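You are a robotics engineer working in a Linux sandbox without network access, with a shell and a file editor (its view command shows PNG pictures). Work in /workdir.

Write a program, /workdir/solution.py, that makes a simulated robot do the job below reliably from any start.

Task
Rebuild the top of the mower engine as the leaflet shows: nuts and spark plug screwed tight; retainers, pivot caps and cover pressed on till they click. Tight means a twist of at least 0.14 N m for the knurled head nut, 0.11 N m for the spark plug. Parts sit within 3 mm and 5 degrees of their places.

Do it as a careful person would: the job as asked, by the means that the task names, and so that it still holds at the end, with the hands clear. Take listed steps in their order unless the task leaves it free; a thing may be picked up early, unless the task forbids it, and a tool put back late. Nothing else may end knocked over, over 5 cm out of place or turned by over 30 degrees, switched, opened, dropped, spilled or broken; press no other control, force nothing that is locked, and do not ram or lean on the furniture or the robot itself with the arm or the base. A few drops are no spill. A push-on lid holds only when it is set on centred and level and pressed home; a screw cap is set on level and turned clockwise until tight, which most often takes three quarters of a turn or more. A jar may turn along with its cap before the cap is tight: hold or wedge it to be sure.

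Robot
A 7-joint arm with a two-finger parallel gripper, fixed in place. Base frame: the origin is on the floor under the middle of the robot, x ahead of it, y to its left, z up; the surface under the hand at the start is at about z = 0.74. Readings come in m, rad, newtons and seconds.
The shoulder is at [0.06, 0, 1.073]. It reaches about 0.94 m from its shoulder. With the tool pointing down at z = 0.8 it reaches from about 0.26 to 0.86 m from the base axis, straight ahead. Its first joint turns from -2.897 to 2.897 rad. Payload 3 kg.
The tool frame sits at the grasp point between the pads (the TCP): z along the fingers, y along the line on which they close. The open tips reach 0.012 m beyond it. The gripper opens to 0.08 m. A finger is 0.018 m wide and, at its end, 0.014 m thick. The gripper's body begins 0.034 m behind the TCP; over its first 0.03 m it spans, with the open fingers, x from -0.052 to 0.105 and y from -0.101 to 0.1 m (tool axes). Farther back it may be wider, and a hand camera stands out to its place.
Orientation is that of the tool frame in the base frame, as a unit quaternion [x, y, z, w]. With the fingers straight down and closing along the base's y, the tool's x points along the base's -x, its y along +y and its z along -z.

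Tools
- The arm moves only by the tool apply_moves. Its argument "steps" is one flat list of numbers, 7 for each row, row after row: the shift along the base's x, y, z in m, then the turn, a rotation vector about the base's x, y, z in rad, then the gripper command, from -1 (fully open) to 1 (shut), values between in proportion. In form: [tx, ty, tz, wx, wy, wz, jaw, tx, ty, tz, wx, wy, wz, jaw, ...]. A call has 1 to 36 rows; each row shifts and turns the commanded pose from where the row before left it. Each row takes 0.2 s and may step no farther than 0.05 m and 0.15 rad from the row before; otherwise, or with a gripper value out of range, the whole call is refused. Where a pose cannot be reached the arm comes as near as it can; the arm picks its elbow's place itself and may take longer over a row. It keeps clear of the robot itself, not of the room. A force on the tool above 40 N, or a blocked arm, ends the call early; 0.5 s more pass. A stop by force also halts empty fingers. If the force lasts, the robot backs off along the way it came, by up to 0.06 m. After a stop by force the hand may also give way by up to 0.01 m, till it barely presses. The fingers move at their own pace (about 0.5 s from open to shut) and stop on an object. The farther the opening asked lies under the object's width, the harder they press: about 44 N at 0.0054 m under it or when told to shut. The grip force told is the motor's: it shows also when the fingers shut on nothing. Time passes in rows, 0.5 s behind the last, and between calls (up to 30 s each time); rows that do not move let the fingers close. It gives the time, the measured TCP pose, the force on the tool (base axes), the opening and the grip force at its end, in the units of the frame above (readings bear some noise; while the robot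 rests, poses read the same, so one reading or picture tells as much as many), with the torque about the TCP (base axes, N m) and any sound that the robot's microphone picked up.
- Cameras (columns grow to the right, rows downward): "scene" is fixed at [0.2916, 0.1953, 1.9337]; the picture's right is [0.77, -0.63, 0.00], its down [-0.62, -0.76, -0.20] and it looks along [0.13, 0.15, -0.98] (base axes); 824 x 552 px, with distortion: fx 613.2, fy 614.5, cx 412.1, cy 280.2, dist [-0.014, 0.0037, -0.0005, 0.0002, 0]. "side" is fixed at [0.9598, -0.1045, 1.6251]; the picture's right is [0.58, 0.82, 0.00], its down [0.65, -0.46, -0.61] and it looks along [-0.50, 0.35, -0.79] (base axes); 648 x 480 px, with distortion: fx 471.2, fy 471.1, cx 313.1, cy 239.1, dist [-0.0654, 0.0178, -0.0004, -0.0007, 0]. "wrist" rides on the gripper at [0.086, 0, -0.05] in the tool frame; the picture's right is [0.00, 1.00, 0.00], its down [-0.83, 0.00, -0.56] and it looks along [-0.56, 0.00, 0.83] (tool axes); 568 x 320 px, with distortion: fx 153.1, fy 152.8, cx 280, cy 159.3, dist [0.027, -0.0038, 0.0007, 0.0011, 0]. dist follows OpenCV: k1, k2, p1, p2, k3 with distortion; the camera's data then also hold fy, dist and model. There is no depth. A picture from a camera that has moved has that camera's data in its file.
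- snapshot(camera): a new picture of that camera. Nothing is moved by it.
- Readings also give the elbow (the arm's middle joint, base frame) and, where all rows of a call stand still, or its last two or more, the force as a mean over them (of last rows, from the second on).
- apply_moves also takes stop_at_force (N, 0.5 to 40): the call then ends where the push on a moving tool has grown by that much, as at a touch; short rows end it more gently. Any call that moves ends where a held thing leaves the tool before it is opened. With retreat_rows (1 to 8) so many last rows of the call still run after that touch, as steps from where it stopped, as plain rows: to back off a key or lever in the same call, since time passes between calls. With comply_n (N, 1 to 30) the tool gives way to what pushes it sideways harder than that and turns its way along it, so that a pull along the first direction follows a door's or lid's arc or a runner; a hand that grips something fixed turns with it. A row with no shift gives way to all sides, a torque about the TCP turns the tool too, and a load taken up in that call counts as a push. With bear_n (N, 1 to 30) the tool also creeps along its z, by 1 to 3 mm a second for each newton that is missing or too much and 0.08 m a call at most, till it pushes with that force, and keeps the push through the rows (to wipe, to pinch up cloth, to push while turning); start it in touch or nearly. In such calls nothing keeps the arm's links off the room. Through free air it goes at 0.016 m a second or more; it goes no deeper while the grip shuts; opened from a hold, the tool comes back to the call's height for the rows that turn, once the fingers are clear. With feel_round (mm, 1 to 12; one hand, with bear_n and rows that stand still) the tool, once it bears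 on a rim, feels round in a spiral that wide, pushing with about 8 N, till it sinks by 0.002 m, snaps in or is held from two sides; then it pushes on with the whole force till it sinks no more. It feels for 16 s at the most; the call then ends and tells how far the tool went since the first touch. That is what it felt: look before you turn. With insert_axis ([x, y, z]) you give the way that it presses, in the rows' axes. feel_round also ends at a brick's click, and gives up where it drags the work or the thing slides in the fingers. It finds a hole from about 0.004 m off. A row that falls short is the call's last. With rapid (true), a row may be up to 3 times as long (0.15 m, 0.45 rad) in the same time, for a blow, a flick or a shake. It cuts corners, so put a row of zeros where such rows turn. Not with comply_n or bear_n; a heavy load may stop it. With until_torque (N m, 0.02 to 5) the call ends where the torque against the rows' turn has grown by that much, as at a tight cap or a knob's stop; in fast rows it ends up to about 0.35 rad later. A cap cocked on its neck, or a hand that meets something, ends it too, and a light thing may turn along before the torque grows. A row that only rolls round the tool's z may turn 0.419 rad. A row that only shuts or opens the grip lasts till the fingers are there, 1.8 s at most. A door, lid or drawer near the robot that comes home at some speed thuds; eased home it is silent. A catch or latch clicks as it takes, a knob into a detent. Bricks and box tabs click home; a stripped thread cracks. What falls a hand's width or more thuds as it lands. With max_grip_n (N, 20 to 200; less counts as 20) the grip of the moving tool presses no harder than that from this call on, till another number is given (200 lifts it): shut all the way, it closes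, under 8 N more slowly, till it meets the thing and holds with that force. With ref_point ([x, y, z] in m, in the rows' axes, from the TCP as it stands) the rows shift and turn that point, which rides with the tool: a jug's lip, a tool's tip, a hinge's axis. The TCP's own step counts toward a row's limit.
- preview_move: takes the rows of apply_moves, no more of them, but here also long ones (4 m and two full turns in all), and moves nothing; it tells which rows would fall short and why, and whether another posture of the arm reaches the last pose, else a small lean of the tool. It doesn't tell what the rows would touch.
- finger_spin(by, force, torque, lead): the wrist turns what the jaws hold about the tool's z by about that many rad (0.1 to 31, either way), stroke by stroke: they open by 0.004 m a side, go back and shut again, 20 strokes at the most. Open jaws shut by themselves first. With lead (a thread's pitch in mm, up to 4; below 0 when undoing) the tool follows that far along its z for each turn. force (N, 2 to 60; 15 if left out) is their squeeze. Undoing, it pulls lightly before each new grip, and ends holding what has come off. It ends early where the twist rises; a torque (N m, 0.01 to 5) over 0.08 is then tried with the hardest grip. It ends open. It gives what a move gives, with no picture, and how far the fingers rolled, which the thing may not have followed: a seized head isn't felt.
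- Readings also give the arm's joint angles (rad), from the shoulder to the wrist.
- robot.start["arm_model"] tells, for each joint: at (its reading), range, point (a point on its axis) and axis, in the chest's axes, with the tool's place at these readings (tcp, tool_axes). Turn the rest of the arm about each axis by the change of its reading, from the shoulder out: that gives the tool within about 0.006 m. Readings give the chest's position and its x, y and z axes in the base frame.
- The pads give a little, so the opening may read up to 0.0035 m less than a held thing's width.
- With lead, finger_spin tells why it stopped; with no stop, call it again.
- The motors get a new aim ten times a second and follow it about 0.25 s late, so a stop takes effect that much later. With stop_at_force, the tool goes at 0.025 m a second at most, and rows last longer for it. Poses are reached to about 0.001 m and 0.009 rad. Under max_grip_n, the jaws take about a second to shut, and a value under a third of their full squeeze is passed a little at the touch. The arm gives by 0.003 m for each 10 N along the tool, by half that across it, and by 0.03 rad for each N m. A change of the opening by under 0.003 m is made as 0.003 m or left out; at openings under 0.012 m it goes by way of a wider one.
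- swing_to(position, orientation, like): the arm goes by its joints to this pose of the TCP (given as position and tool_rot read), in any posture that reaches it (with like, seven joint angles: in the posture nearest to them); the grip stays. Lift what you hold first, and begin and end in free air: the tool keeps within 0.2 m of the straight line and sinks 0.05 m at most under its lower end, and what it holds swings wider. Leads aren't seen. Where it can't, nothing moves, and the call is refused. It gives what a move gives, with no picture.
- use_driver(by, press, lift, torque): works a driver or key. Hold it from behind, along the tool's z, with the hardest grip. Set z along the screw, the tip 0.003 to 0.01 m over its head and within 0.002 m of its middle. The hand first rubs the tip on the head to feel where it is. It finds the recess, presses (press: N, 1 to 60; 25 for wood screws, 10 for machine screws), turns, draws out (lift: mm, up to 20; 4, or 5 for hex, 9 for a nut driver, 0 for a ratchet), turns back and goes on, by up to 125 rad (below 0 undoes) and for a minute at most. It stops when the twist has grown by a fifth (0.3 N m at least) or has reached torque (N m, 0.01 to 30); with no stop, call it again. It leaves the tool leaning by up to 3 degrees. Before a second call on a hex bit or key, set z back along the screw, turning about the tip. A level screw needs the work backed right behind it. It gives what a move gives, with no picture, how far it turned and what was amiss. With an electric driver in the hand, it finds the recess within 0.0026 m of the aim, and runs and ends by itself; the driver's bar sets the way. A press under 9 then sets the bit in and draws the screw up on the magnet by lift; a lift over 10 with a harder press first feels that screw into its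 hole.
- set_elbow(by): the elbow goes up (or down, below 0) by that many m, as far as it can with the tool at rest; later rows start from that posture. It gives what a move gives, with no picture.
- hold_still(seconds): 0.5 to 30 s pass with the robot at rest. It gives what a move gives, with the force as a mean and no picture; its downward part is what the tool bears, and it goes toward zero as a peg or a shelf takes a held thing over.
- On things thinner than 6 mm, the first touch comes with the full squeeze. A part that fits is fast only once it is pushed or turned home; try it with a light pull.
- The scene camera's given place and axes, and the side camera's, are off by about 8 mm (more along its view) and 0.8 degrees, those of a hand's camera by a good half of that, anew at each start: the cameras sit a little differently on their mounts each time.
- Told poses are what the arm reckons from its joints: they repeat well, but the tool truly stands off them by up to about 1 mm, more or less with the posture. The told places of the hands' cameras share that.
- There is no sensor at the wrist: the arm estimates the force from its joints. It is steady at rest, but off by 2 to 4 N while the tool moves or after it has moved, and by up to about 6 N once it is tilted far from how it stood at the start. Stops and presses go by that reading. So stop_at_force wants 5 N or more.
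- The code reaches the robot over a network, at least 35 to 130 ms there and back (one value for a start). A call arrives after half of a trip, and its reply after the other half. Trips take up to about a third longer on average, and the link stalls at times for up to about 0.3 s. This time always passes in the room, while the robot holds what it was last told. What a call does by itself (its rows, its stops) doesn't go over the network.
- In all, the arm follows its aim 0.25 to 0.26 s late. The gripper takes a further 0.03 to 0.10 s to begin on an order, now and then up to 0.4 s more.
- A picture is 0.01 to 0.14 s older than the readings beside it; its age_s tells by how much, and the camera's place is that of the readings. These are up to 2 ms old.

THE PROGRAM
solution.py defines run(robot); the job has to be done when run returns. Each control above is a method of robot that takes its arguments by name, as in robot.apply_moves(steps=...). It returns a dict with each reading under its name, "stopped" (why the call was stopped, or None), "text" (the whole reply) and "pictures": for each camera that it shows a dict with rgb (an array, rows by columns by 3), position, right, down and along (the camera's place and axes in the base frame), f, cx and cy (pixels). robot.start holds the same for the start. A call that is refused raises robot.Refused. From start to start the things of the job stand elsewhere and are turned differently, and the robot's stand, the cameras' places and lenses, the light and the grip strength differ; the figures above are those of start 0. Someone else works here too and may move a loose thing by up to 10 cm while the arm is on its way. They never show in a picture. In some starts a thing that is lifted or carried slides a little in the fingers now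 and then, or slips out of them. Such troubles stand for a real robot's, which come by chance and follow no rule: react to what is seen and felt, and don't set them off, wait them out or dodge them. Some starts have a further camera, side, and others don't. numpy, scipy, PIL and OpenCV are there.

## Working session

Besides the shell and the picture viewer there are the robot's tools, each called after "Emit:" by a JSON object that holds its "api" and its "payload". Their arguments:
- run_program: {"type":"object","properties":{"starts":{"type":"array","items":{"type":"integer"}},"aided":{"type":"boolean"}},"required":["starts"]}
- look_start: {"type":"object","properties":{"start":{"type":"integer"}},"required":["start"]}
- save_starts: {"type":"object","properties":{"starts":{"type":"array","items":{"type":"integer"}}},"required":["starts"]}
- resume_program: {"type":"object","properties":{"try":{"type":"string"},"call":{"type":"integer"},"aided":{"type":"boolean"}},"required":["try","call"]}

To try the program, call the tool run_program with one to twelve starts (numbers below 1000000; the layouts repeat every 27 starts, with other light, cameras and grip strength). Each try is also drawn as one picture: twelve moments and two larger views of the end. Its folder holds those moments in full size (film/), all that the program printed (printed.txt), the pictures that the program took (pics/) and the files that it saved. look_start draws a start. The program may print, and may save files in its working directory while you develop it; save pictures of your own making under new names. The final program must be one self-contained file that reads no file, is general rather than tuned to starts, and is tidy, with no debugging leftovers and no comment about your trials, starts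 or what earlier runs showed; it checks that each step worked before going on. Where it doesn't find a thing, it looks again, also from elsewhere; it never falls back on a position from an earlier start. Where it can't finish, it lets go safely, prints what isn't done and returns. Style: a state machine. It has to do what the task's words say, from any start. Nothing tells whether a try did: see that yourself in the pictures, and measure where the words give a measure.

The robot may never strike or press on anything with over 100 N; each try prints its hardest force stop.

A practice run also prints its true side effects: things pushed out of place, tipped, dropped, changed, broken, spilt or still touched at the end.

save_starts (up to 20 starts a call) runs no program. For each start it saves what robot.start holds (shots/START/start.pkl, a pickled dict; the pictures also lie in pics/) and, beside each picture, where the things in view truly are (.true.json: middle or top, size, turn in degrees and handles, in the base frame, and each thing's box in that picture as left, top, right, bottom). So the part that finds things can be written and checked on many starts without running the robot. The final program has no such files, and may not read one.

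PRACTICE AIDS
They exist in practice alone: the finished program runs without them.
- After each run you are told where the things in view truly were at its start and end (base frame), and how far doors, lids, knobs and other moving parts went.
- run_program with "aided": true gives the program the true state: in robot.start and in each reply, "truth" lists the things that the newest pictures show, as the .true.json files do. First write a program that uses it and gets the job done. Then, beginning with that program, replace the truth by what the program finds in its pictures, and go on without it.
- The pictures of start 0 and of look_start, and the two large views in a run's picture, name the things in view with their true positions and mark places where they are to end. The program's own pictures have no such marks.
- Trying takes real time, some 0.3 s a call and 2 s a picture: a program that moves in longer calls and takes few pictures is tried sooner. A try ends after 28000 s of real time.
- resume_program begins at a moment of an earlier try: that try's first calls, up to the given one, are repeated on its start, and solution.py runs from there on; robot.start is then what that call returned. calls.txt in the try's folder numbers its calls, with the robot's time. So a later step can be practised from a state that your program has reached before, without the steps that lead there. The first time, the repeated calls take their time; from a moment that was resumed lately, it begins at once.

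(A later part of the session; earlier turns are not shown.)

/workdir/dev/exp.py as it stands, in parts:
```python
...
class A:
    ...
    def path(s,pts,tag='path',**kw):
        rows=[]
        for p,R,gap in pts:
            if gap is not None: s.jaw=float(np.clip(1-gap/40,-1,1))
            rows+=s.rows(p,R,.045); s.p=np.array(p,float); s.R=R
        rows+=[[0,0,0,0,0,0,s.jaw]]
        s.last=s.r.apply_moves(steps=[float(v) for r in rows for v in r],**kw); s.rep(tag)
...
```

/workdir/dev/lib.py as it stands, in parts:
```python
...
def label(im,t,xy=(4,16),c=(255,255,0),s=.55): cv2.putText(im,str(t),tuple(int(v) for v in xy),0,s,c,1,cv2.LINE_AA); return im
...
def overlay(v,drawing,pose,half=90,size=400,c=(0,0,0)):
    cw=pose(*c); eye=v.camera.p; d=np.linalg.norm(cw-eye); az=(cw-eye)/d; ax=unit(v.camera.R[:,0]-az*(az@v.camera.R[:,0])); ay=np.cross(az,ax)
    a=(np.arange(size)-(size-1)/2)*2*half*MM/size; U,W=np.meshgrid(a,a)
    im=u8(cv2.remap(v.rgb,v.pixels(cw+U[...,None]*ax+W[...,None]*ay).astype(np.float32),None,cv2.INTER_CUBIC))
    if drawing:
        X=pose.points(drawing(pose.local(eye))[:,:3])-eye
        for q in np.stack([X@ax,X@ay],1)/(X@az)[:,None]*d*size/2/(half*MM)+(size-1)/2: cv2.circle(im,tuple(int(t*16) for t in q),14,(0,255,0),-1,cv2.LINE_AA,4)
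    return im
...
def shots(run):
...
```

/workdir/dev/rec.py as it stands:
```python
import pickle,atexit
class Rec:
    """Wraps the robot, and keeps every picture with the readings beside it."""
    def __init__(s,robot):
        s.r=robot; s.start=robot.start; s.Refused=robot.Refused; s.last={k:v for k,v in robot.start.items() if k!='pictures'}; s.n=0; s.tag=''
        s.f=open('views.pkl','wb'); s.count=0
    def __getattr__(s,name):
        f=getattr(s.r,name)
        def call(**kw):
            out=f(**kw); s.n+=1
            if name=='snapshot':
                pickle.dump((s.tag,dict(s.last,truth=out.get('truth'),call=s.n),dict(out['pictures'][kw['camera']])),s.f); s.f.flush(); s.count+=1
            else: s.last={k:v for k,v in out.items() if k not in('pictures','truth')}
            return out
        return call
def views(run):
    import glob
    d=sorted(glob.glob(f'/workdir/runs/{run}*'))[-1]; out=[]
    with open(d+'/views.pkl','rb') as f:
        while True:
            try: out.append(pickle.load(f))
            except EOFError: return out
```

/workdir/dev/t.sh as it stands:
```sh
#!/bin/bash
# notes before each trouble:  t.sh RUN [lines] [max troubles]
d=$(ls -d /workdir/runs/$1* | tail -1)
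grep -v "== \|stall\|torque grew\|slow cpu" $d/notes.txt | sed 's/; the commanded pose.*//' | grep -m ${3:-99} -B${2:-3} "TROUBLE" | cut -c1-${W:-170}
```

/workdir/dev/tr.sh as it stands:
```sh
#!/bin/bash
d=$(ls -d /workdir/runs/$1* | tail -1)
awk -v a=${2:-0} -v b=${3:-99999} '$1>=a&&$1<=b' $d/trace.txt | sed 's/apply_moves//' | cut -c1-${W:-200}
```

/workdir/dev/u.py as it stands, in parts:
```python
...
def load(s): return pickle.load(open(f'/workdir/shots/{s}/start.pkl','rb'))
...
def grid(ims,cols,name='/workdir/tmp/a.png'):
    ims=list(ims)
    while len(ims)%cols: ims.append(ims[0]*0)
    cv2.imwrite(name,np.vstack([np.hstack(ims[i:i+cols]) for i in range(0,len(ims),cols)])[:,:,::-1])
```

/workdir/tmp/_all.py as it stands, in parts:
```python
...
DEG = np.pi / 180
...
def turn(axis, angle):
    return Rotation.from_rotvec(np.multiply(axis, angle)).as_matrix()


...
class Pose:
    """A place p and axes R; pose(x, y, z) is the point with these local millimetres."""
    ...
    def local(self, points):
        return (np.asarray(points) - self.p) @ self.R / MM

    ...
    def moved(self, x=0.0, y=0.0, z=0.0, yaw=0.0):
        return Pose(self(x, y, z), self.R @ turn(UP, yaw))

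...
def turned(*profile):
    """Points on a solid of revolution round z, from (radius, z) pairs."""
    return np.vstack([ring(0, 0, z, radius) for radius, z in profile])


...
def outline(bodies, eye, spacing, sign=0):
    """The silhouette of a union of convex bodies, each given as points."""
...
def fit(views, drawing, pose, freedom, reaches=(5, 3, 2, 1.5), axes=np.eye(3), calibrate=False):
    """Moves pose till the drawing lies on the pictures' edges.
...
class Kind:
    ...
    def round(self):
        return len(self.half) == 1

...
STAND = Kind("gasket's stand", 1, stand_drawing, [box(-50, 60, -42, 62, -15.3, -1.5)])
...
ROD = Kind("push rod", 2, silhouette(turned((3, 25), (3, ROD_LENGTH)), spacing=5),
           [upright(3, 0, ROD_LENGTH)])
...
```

View /workdir/tmp/a.png

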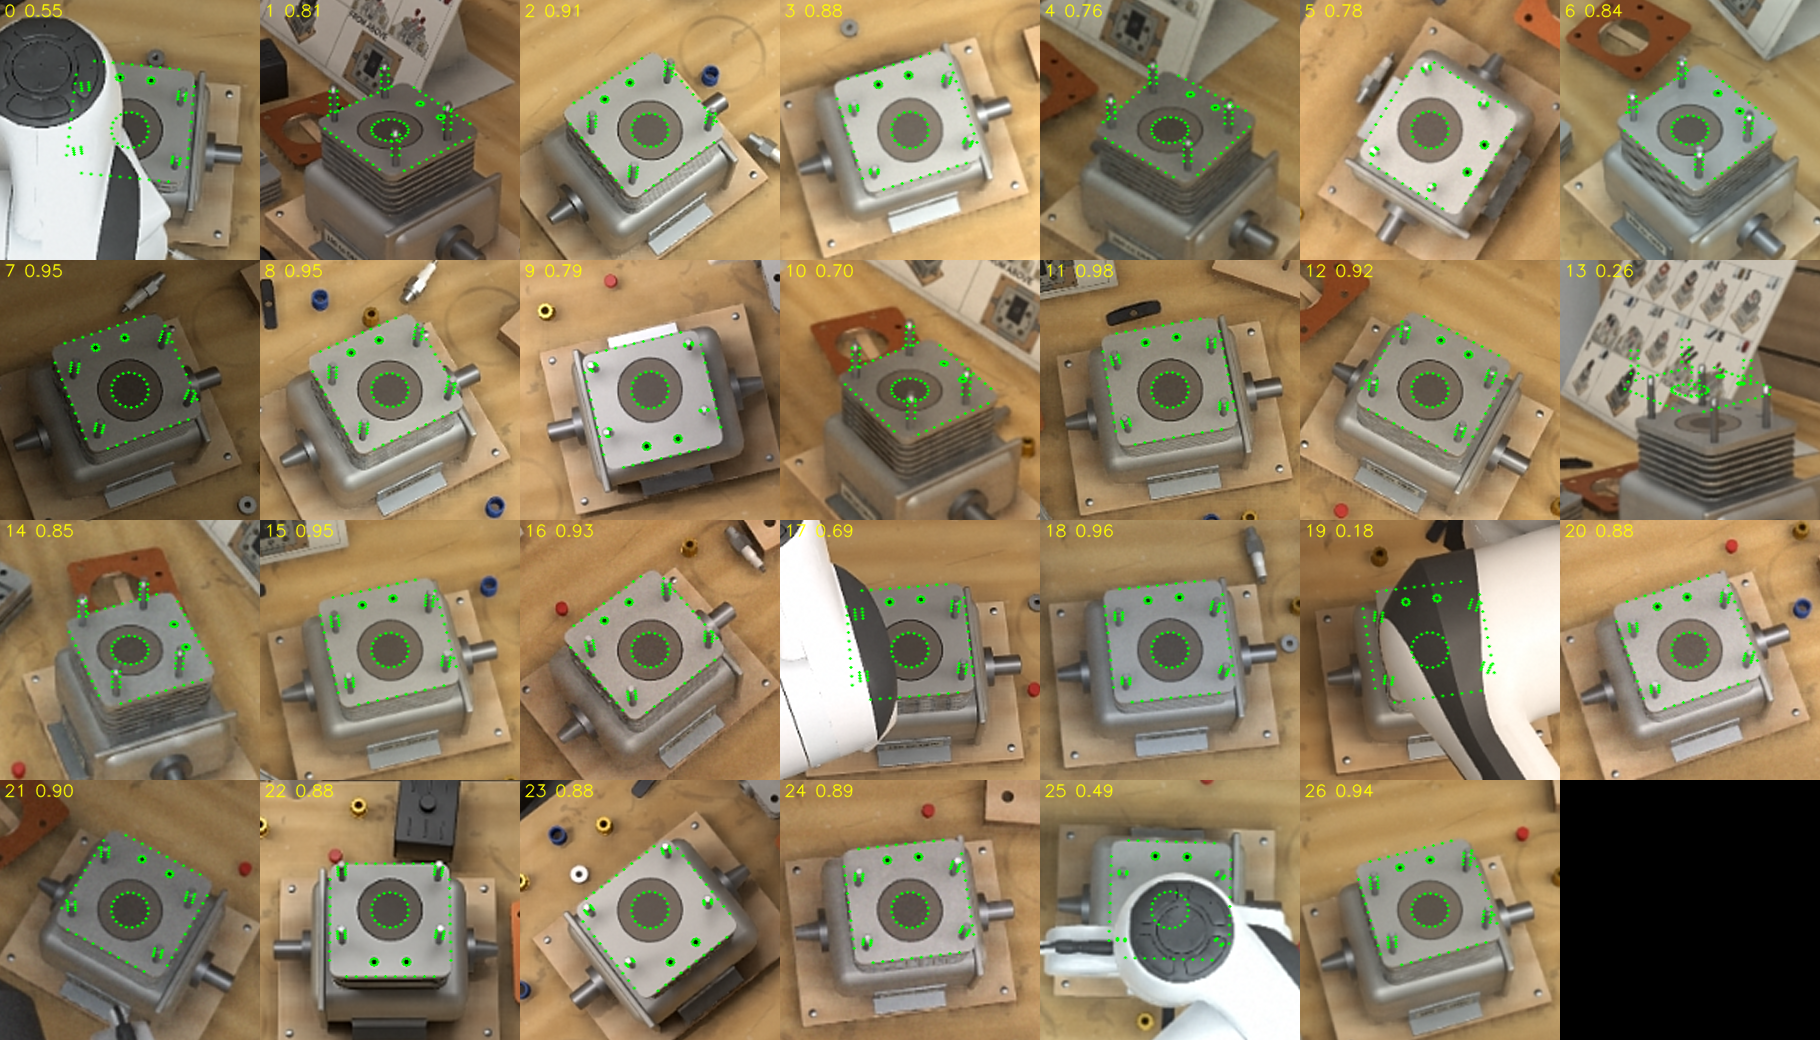

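```bash
cd /workdir; cat > tmp/r1.py <<'E'
import sys; sys.path.insert(0,'/workdir/dev')
from lib import *
ims=[]
def rod_tip_drawing(eye):
    tip=turned((3,70),*[(3*np.cos(a),3-3*np.sin(a)) for a in np.linspace(0,1.4,5)])
    rows=outline([tip],eye,0.7)
    keep=(rows[:,2]<3.5)|((np.arange(len(rows))%8==0)&(rows[:,2]<66))
    return rows[keep]
for run in ['050_start6','051_start0','051_start1','051_start7']:
    for k,v in enumerate(shots(run)):
        if getattr(v,'load',None) is not None and v.load.kind is ROD and 'line_up' in v.tag:
            pose=v.hand@v.load.pose
            T=[t for t in (v.truth or []) if 'rod' in t['name'] and 'holder' not in t['name']]
            grip=pose.local(v.hand.p)[2]
            pivot=pose.moved(z=grip)
            def drawing(eye):
                rows=rod_tip_drawing(eye+[0,0,grip]); rows[:,2]-=grip; return rows
            fits=[fit([v],drawing,Pose(pivot.p,turn(v.hand.R[:,1],a*DEG)@pivot.R),(0,0,0,0.01,0.03,0),(2,1.5,1.5),v.hand.R) for a in range(-6,7,2)]
            f=max(fits,key=lambda f:f.match)
            new=f.pose.moved(z=-grip)
            t=min(T,key=lambda t:np.linalg.norm(t['centre']-pose(z=63))) if T else None
            print(run,k,round(grip,1),[round(x.match,2) for x in fits],'tip shift',np.round((new.p-pose.p)@v.hand.R*1e3,1),'true centre',t and (np.round((t['centre']-pose(z=63))@v.hand.R*1e3,1),t['tilt']))
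            ims.append(label(overlay(v,rod_tip_drawing,new,30,300,(0,0,15)),f'{run} {k}'))
grid(ims,6)
E
python tmp/r1.py
```

```text
050_start6 55 123.8 [np.float64(0.92), np.float64(0.78), np.float64(0.92), np.float64(0.88), np.float64(0.5), np.float64(0.46), np.float64(0.57)] tip shift [-10.7   0.4  -0.5] true centre (array([-3.1,  0. ,  0.7]), 1)
050_start6 56 139.3 [np.float64(0.71), np.float64(1.0), np.float64(0.64), np.float64(0.35), np.float64(0.38), np.float64(0.46), np.float64(0.62)] tip shift [-10.4   0.3  -0.4] true centre (array([ -3.1,   0.8, -15.3]), 0)
050_start6 59 124.0 [np.float64(0.8), np.float64(0.81), np.float64(0.96), np.float64(0.96), np.float64(0.46), np.float64(0.58), np.float64(0.52)] tip shift [-3.7 -0.9 -0.1] true centre (array([-1.6,  0.2,  0.3]), 2)
050_start6 60 138.6 [np.float64(0.88), np.float64(1.0), np.float64(1.0), np.float64(0.23), np.float64(0.42), np.float64(0.5), np.float64(0.46)] tip shift [-10.6  -0.1  -0.4] true centre (array([ -2.5,  -0. , -14.5]), 2)
051_start0 61 123.8 [np.float64(0.85), np.float64(0.77), np.float64(0.96), np.float64(0.96), np.float64(0.46), np.float64(0.56), np.float64(0.34)] tip shift [-4.3 -0.7 -0.1] true centre (array([-3.6,  0.4, -0.4]), 1)
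051_start0 62 123.8 [np.float64(0.85), np.float64(0.77), np.float64(1.0), np.float64(1.0), np.float64(0.48), np.float64(0.48), np.float64(0.32)] tip shift [-1.7 -0.6 -0. ] true centre (array([-1.2, -0. , -1. ]), 1)
051_start0 65 124.2 [np.float64(0.78), np.float64(0.89), np.float64(1.0), np.float64(1.0), np.float64(0.28), np.float64(0.43), np.float64(0.5)] tip shift [-5.8 -0.6  0.9] true centre (array([-3.7,  0.4,  1. ]), 2)
051_start0 66 124.2 [np.float64(0.89), np.float64(0.79), np.float64(0.96), np.float64(0.93), np.float64(0.39), np.float64(0.46), np.float64(0.41)] tip shift [-1.6 -0.3  0.3] true centre (array([-1.8,  0.2,  0.7]), 0)
051_start1 60 123.8 [np.float64(0.89), np.float64(0.81), np.float64(1.0), np.float64(0.88), np.float64(0.32), np.float64(0.46), np.float64(0.43)] tip shift [-3.1  1.  -0. ] true centre (array([-2.1, -0.2,  1. ]), 1)
051_start1 64 124.1 [np.float64(0.81), np.float64(1.0), np.float64(1.0), np.float64(0.39), np.float64(0.39), np.float64(0.39), np.float64(0.48)] tip shift [-6.9  0.4 -0.2] true centre (array([-4.6, -0.5,  1.1]), 2)
051_start1 65 124.1 [np.float64(0.92), np.float64(0.77), np.float64(1.0), np.float64(0.96), np.float64(0.43), np.float64(0.46), np.float64(0.48)] tip shift [-4.4 -0.3 -0.1] true centre (array([-3. , -0.7,  0.3]), 1)
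051_start7 58 124.1 [np.float64(0.88), np.float64(0.7), np.float64(0.92), np.float64(0.81), np.float64(0.38), np.float64(0.56), np.float64(0.52)] tip shift [-4.7  0.7 -0.1] true centre (array([-3.9,  0.2,  0.7]), 1)
051_start7 59 124.1 [np.float64(0.77), np.float64(0.77), np.float64(1.0), np.float64(1.0), np.float64(0.69), np.float64(0.44), np.float64(0.5)] tip shift [-1.6  0.2 -0. ] true centre (array([-1.8, -0.8,  0.5]), 1)
051_start7 62 123.9 [np.float64(0.81), np.float64(0.88), np.float64(1.0), np.float64(1.0), np.float64(0.56), np.float64(0.48), np.float64(0.41)] tip shift [-5.  -0.2 -0.1] true centre (array([-2.8, -0.6,  0.6]), 2)
051_start7 63 123.9 [np.float64(0.8), np.float64(0.81), np.float64(1.0), np.float64(1.0), np.float64(0.65), np.float64(0.64), np.float64(0.48)] tip shift [-2.6 -0.9 -0. ] true centre (array([-1.3, -0.1,  0.2]), 1)
```

View /workdir/tmp/a.png

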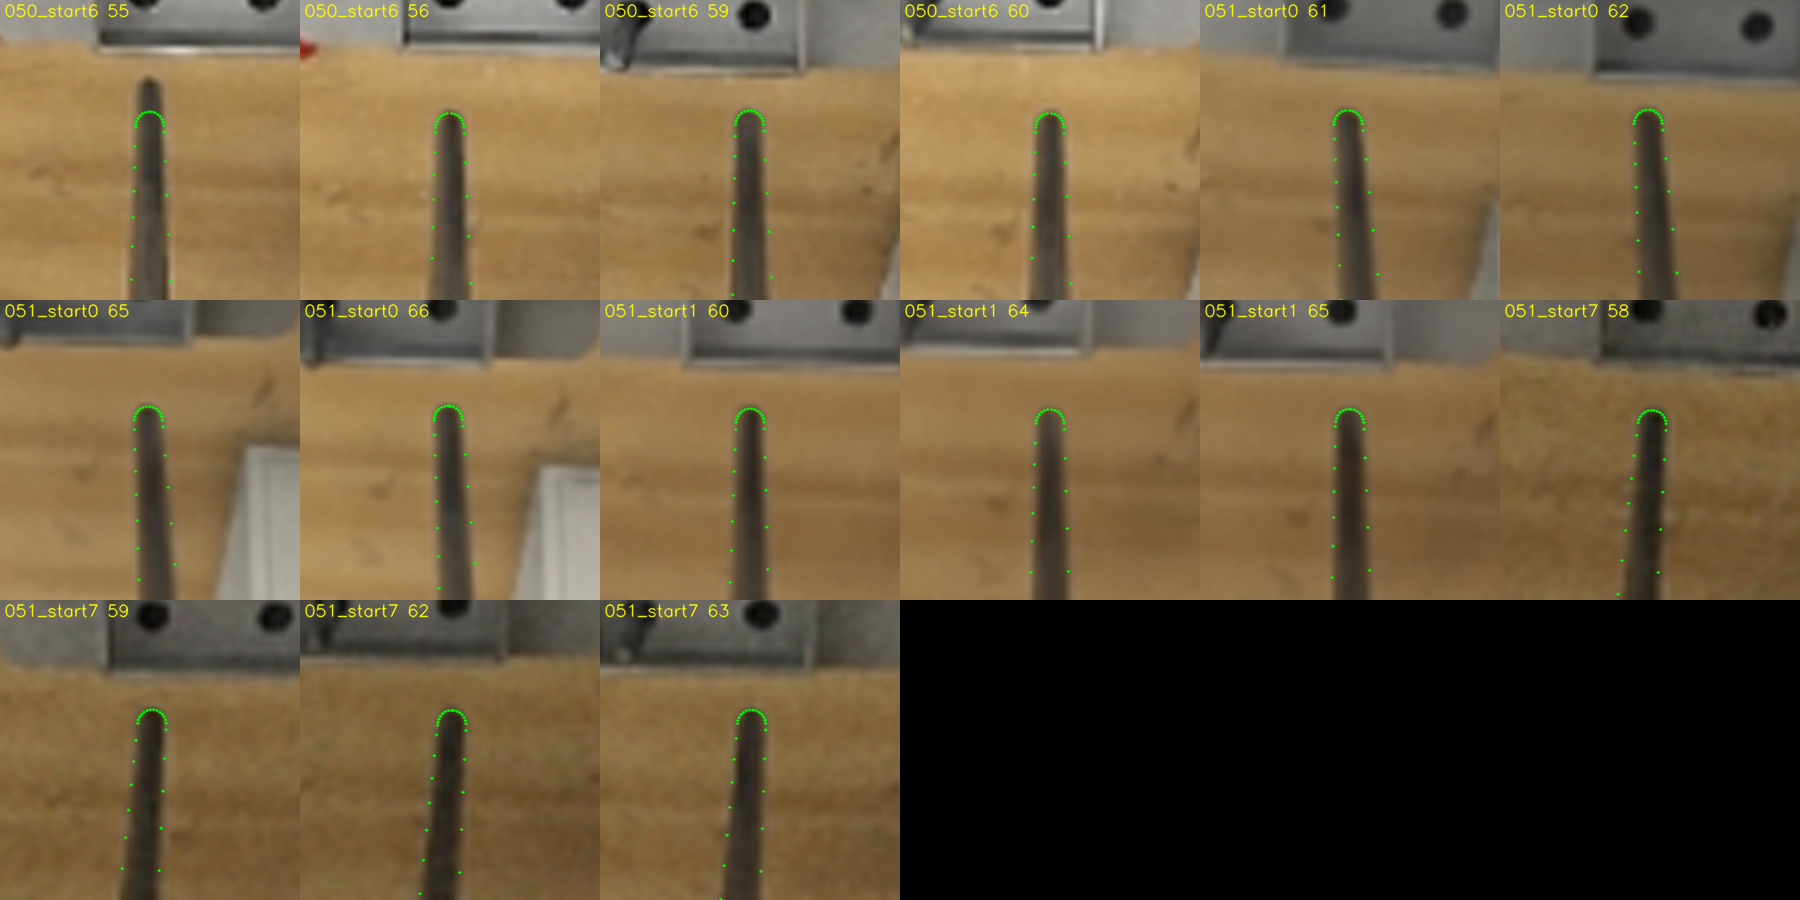

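```bash
cd /workdir; W=260 dev/t.sh 051_start8 2 9 | head -50; cat tmp/t.py; grep -h -o "'[a-z][a-z ]*[a-z]'*: " runs/05[01]*/trace.txt | sort | uniq -c | sort -rn | head -20; grep -h "fell short\|falls short\|not reached" runs/05[01]*/trace.txt | cut -c1-60,200-520 | head -4
```

```text
[185 v24 t339] !! {'out of reach, approached as far as the arm can': 'row 6 (row 6: the arm is stretched; short by 0.006 m and 0.0 rad)'}
[186 v24 t340] !! {'out of reach, approached as far as the arm can': 'row 4 (row 4: the arm is stretched; short by 0.003 m and 0.0 rad)'}
[186 v24 t340] TROUBLE there is no free way up 
[190 v24 t347] !! {'stopped': 'stopped in row 2: the force on the tool passed its limit at 54 N (the readings are from after the stop)
[190 v24 t347] TROUBLE the arm was stopped on its way 
[192 v24 t350] !! {'out of reach, approached as far as the arm can': 'row 8 (row 8: the arm is stretched; short by 0.004 m and 0.0 rad)'}
[193 v24 t352] !! {'out of reach, approached as far as the arm can': 'row 5 (row 5: the arm is stretched; short by 0.004 m and 0.0 rad)'}
[193 v24 t352] TROUBLE there is no free way up 
[197 v24 t359] TROUBLE the arm fell short of its goal 
--
[711 v43 t1201] pull risen=0.10 force=(0.55,5.3,-8.8)
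[714 v43 t1206] !! {'out of reach, approached as far as the arm can': "row 5 (row 5: the arm would meet the robot's body; short by 0.007 m and 0.0 rad)"}
[715 v43 t1211] TROUBLE there is no free way up 
[718 v43 t1215] TROUBLE there is no free way up 
[721 v43 t1220] TROUBLE there is no free way up 
[725 v43 t1225] !! {'stopped': 'stopped in row 4: the force on the tool passed its limit at 40 N (the readings are from after the stop)
[725 v43 t1225] TROUBLE the arm was stopped on its way 
[728 v43 t1234] TROUBLE there is no free way up 
import sys,time; sys.path.insert(0,'/workdir/dev')
from lib import *
job=loadjob('045_start2',112); job.chain.effort=0
for L in range(27):
    deck,m=calib(L); T=things(L); g=[t for t in T if t.kind is GASKET][0]; job.level=deck(z=-DECK)[2]; job.chain.effort=0; t0=time.time()
    stand=Thing(STAND,g.pose)
    job.deck=deck; job.fixed=[t for t in T if t.kind in (BLOCK,LEAFLET,HOLDER)]+[stand]; job.loose=[t for t in T if t not in job.fixed]; job.mounted=[]; job.load=None
    job.slants=[s for s in SLANTS if job.plan_mount(STEPS[0],scooped(s),1.5)]
    try: way,hold,slant=job.plan_scoop(stand)
    except Trouble as e: print(L,e); continue
    job.kept_free=job.scoop_room(stand,way,hold,slant)
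    bl=[t.kind.name for t in job.loose if t is not g and job.in_the_way(t.solids)]
    tool=scooping(at(),SCOOP,slant,0); gp=at(30,0,-8.3,turn([0,1,0],SCOOP))@at(-59,0,.75); load=Thing(GASKET,tool.inverse()@gp)
    p=job.plan_mount(STEPS[0],load,1.5); low=None
    if p: low=job.planner.rate([job.tool_at(STEPS[0],load,0).raised(16)],10,seed=p[1].joints)[0].round(0)
    print(L,'slant %.0f'%(slant/DEG),(g.pose.local(way[-1].p).round(0),round((way[-1].yaw-g.pose.yaw)/DEG),(hold.p*1e3).round(0)) if way else '',bl,'mount',bool(p),low,p and p[1].joints.round(1),'%.1fs'%(time.time()-t0))
    486 'stopped': 
     24 'heard': 
     21 'the tool went since the first touch': 
```

```bash
cd /workdir; W=230 dev/tr.sh 051_start8 180 200 | sed 's/T\[[^]]*\]//'; W=230 dev/tr.sh 051_start8 712 728 | sed 's/T\[[^]]*\]//'
```

```text
180  n3  t328.8 p[0.4554, 0.4596, 0.9625] F[-2.0, 0.7, -1.8]  g0.0008 40.5 q[1.148, 1.148, 0.028, 0.908, -1.051, 2.344, 0.723] 
181  n3  t329.9 p[0.4541, 0.4594, 0.963] F[1.1, 1.0, 0.7]  g0.0008 40.8 q[1.152, 1.157, 0.024, 0.895, -1.049, 2.356, 0.712] 
182  n3  t331.1 p[0.4541, 0.4594, 0.9629] F[1.0, 1.0, 0.7]  g0.0008 40.9 q[1.152, 1.157, 0.024, 0.895, -1.049, 2.356, 0.712] 
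183  n22 {'stop_at_force': 5} t336.0 p[0.4546, 0.4601, 0.9188] F[-0.5, 0.8, 2.2]  g0.0008 41.3 q[1.154, 1.264, 0.017, 0.808, -1.03, 2.342, 0.733] 
184  n1  t337.0 p[0.4546, 0.4602, 0.9196] F[0.3, 1.1, 3.7]  g0.0096 0.0 q[1.154, 1.264, 0.017, 0.806, -1.031, 2.342, 0.733] 
185  n11  t338.8 p[0.4486, 0.48, 0.9206] F[1.1, 0.4, 0.1]  g0.01 0.1 q[1.213, 1.48, -0.093, 0.436, -1.049, 2.412, 0.541] {'out of reach, approached as far as the arm can': 'row 6 (row 6: the arm is stretched; s
186  n20 {'stop_at_force': 10} t340.4 p[0.4456, 0.4826, 0.92] F[0.9, 0.5, 0.8]  g0.01 0.1 q[1.232, 1.487, -0.145, 0.426, -1.0, 2.403, 0.536] {'out of reach, approached as far as the arm can': 'row 4 (row 4: t
187  n1  t341.7 p[0.4456, 0.4826, 0.92] F[0.8, 0.5, 0.9]  g0.018 0.1 q[1.232, 1.487, -0.145, 0.426, -1.002, 2.403, 0.536] 
188  n5 {'stop_at_force': 20} t343.4 p[0.4394, 0.4874, 0.9187] F[-0.5, -0.5, 0.0]  g0.018 0.0 q[1.251, 1.487, -0.176, 0.429, -0.962, 2.395, 0.545] 
189  n6 {'stop_at_force': 10} t345.3 p[0.4341, 0.4867, 0.9178] F[-0.2, 0.9, 0.6]  g0.018 0.2 q[1.258, 1.335, -0.126, 0.682, -0.927, 2.327, 0.672] 
190  n11  t346.7 p[0.4364, 0.4733, 0.9191] F[0.2, 2.3, -0.4]  g0.0184 1.6 q[1.243, 1.169, -0.089, 0.951, -0.899, 2.22, 0.805] {'stopped': 'stopped in row 2: the force on the tool passed its limit at 54 N (the re
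191  n1  t347.6 p[0.4369, 0.4739, 0.9193] F[-0.3, 0.0, 0.7]  g0.026 0.1 q[1.244, 1.182, -0.094, 0.932, -0.904, 2.231, 0.789] 
192  n13 {'stop_at_force': 20} t349.9 p[0.4271, 0.5038, 0.9199] F[0.5, -0.5, -0.3]  g0.026 0.0 q[1.279, 1.459, -0.154, 0.461, -0.97, 2.365, 0.578] {'out of reach, approached as far as the arm can': 'row 8 (row
193  n15 {'stop_at_force': 10} t351.7 p[0.4238, 0.5072, 0.9197] F[0.5, -0.7, 1.4]  g0.026 0.1 q[1.3, 1.487, -0.206, 0.429, -0.946, 2.363, 0.546] {'out of reach, approached as far as the arm can': 'row 5 (row 5: 
194  n1  t352.8 p[0.4238, 0.5072, 0.9196] F[0.6, -0.7, 1.4]  g0.034 0.1 q[1.3, 1.487, -0.206, 0.428, -0.946, 2.363, 0.546] 
195  n5 {'stop_at_force': 20} t354.6 p[0.4178, 0.513, 0.919] F[0.0, 0.1, 0.7]  g0.034 0.1 q[1.332, 1.468, -0.251, 0.475, -0.909, 2.34, 0.55] 
196  n6 {'stop_at_force': 10} t356.5 p[0.4132, 0.5137, 0.9178] F[0.6, 0.2, 0.4]  g0.034 0.1 q[1.351, 1.363, -0.215, 0.661, -0.911, 2.288, 0.627] 
197  n11  t359.4 p[0.4219, 0.4767, 1.169] F[0.3, -0.1, 2.4]  g0.034 0.1 q[1.415, 0.759, -0.26, 1.157, -1.112, 2.272, 0.436] 
198  n1  t360.4 p[0.4219, 0.4767, 1.1689] F[0.3, -0.1, 2.3]  g0.042 0.0 q[1.415, 0.759, -0.26, 1.157, -1.112, 2.272, 0.436] 
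199  n13 {'stop_at_force': 20} t363.5 p[0.4047, 0.5178, 1.1677] F[2.1, 1.1, 2.2]  g0.042 0.1 q[1.429, 0.956, -0.278, 0.845, -1.147, 2.349, 0.302] 
200  n5  t365.1 p[0.4058, 0.5182, 1.1706] F[0.0, 0.0, -0.1]  g0.042 0.0 q[1.428, 0.962, -0.281, 0.831, -1.152, 2.349, 0.288] 
712  n6  t1203.1 p[0.3982, 0.3948, 0.9767] F[-0.9, 2.4, 1.7]  g0.0108 41.0 q[2.553, 0.564, -1.553, 2.459, 2.621, 0.309, -2.058] 
713  n1  t1204.5 p[0.3982, 0.3948, 0.9766] F[3.9, 2.7, 2.9]  g0.0296 0.1 q[2.555, 0.565, -1.553, 2.459, 2.625, 0.307, -2.056] 
714  n7  t1206.0 p[0.3734, 0.3702, 1.0011] F[4.0, 3.2, 0.8]  g0.0296 0.2 q[2.854, 0.497, -1.831, 2.543, 2.634, 0.229, -2.136] {'out of reach, approached as far as the arm can': "row 5 (row 5: the arm would meet
715  n20 {'stop_at_force': 10} t1210.7 p[0.3731, 0.3695, 1.0011] F[3.8, 3.1, 2.0]  g0.0296 0.0 q[2.859, 0.499, -1.834, 2.545, 2.634, 0.23, -2.135] 
716  n1  t1211.8 p[0.3731, 0.3694, 1.0011] F[3.8, 3.0, 2.1]  g0.0376 0.1 q[2.859, 0.499, -1.834, 2.545, 2.634, 0.23, -2.135] 
717  n5 {'stop_at_force': 20} t1213.4 p[0.3731, 0.3694, 1.0011] F[3.7, 3.0, 2.0]  g0.0376 0.1 q[2.859, 0.499, -1.834, 2.545, 2.634, 0.23, -2.135] 
718  n6 {'stop_at_force': 10} t1215.3 p[0.376, 0.3725, 0.9986] F[4.3, 1.9, 2.9]  g0.0376 0.0 q[2.82, 0.497, -1.801, 2.532, 2.639, 0.236, -2.138] 
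719  n1  t1216.4 p[0.376, 0.3725, 0.9987] F[4.3, 1.9, 2.9]  g0.0456 0.0 q[2.82, 0.497, -1.801, 2.532, 2.639, 0.236, -2.138] 
720  n4 {'stop_at_force': 20} t1217.7 p[0.376, 0.3725, 0.9987] F[4.4, 1.9, 2.8]  g0.0456 0.0 q[2.82, 0.497, -1.801, 2.532, 2.639, 0.236, -2.138] 
721  n6 {'stop_at_force': 10} t1219.6 p[0.379, 0.3757, 0.9957] F[4.3, 2.5, 2.1]  g0.0456 0.1 q[2.784, 0.497, -1.768, 2.522, 2.646, 0.243, -2.143] 
722  n1  t1220.7 p[0.379, 0.3757, 0.9957] F[4.3, 2.4, 2.0]  g0.0536 0.1 q[2.784, 0.497, -1.768, 2.522, 2.646, 0.243, -2.143] 
723  n4 {'stop_at_force': 20} t1222.1 p[0.379, 0.3757, 0.9957] F[4.2, 2.5, 2.1]  g0.0536 0.1 q[2.784, 0.497, -1.768, 2.522, 2.646, 0.243, -2.143] 
724  n6 {'stop_at_force': 10} t1224.0 p[0.3813, 0.3791, 0.9928] F[4.3, 3.3, 3.1]  g0.0536 0.1 q[2.747, 0.497, -1.733, 2.51, 2.653, 0.248, -2.147] 
725  n10  t1225.2 p[0.4038, 0.4009, 0.9718] F[-1.0, -0.2, 4.6]  g0.0536 0.0 q[2.489, 0.56, -1.497, 2.426, 2.656, 0.3, -2.091] {'stopped': 'stopped in row 4: the force on the tool passed its limit at 40 N (the 
726  n1  t1226.6 p[0.4038, 0.401, 0.972] F[2.9, 2.6, 2.8]  g0.0616 0.1 q[2.491, 0.562, -1.497, 2.426, 2.658, 0.298, -2.091] 
727  n13 {'stop_at_force': 20} t1229.7 p[0.3772, 0.3763, 0.9976] F[3.9, 3.5, 1.4]  g0.0616 0.0 q[2.789, 0.503, -1.768, 2.517, 2.66, 0.229, -2.147] 
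728  n20 {'stop_at_force': 10} t1234.5 p[0.3719, 0.371, 1.0023] F[3.6, 3.1, 1.8]  g0.0616 0.1 q[2.854, 0.511, -1.822, 2.539, 2.642, 0.22, -2.124] 
```

```bash
cd /workdir; grep -h "gasket touch\|offset" runs/051_start4/notes.txt runs/051_start8/notes.txt | cut -c1-100; cat > tmp/g3.py <<'E'
import sys; sys.path.insert(0,'/workdir/dev')
from lib import *
V=shots('051_start4'); ims=[]
for k in (18,19,20,21):
    v=V[k]; st=[t for t in v.things if t.kind is STAND][0]
    ims.append(label(overlay(v,stand_drawing,st.pose,110,420,(-15,10,0)),k))
grid(ims,4)
E
python tmp/g3.py
```

```text
[100 v18 t182] offset left=(-33.4,-23.3,0.00) yaw=-0.40
[105 v18 t190] gasket touch above=0.50
[109 v19 t197] offset left=(-8.9,-7.9,0.00) yaw=0.12
[112 v19 t202] gasket touch above=0.40
[116 v20 t207] offset left=(0.02,0.37,0.00) yaw=0.11
[130 v20 t246] offset left=(-35.7,-23.0,0.00) yaw=-1.15
[137 v20 t259] gasket touch above=0.30
[141 v21 t266] offset left=(-19.8,-12.6,0.00) yaw=0.28
[146 v21 t273] gasket touch above=0.40
[150 v22 t279] offset left=(1.40,-2.2,0.00) yaw=-0.87
```

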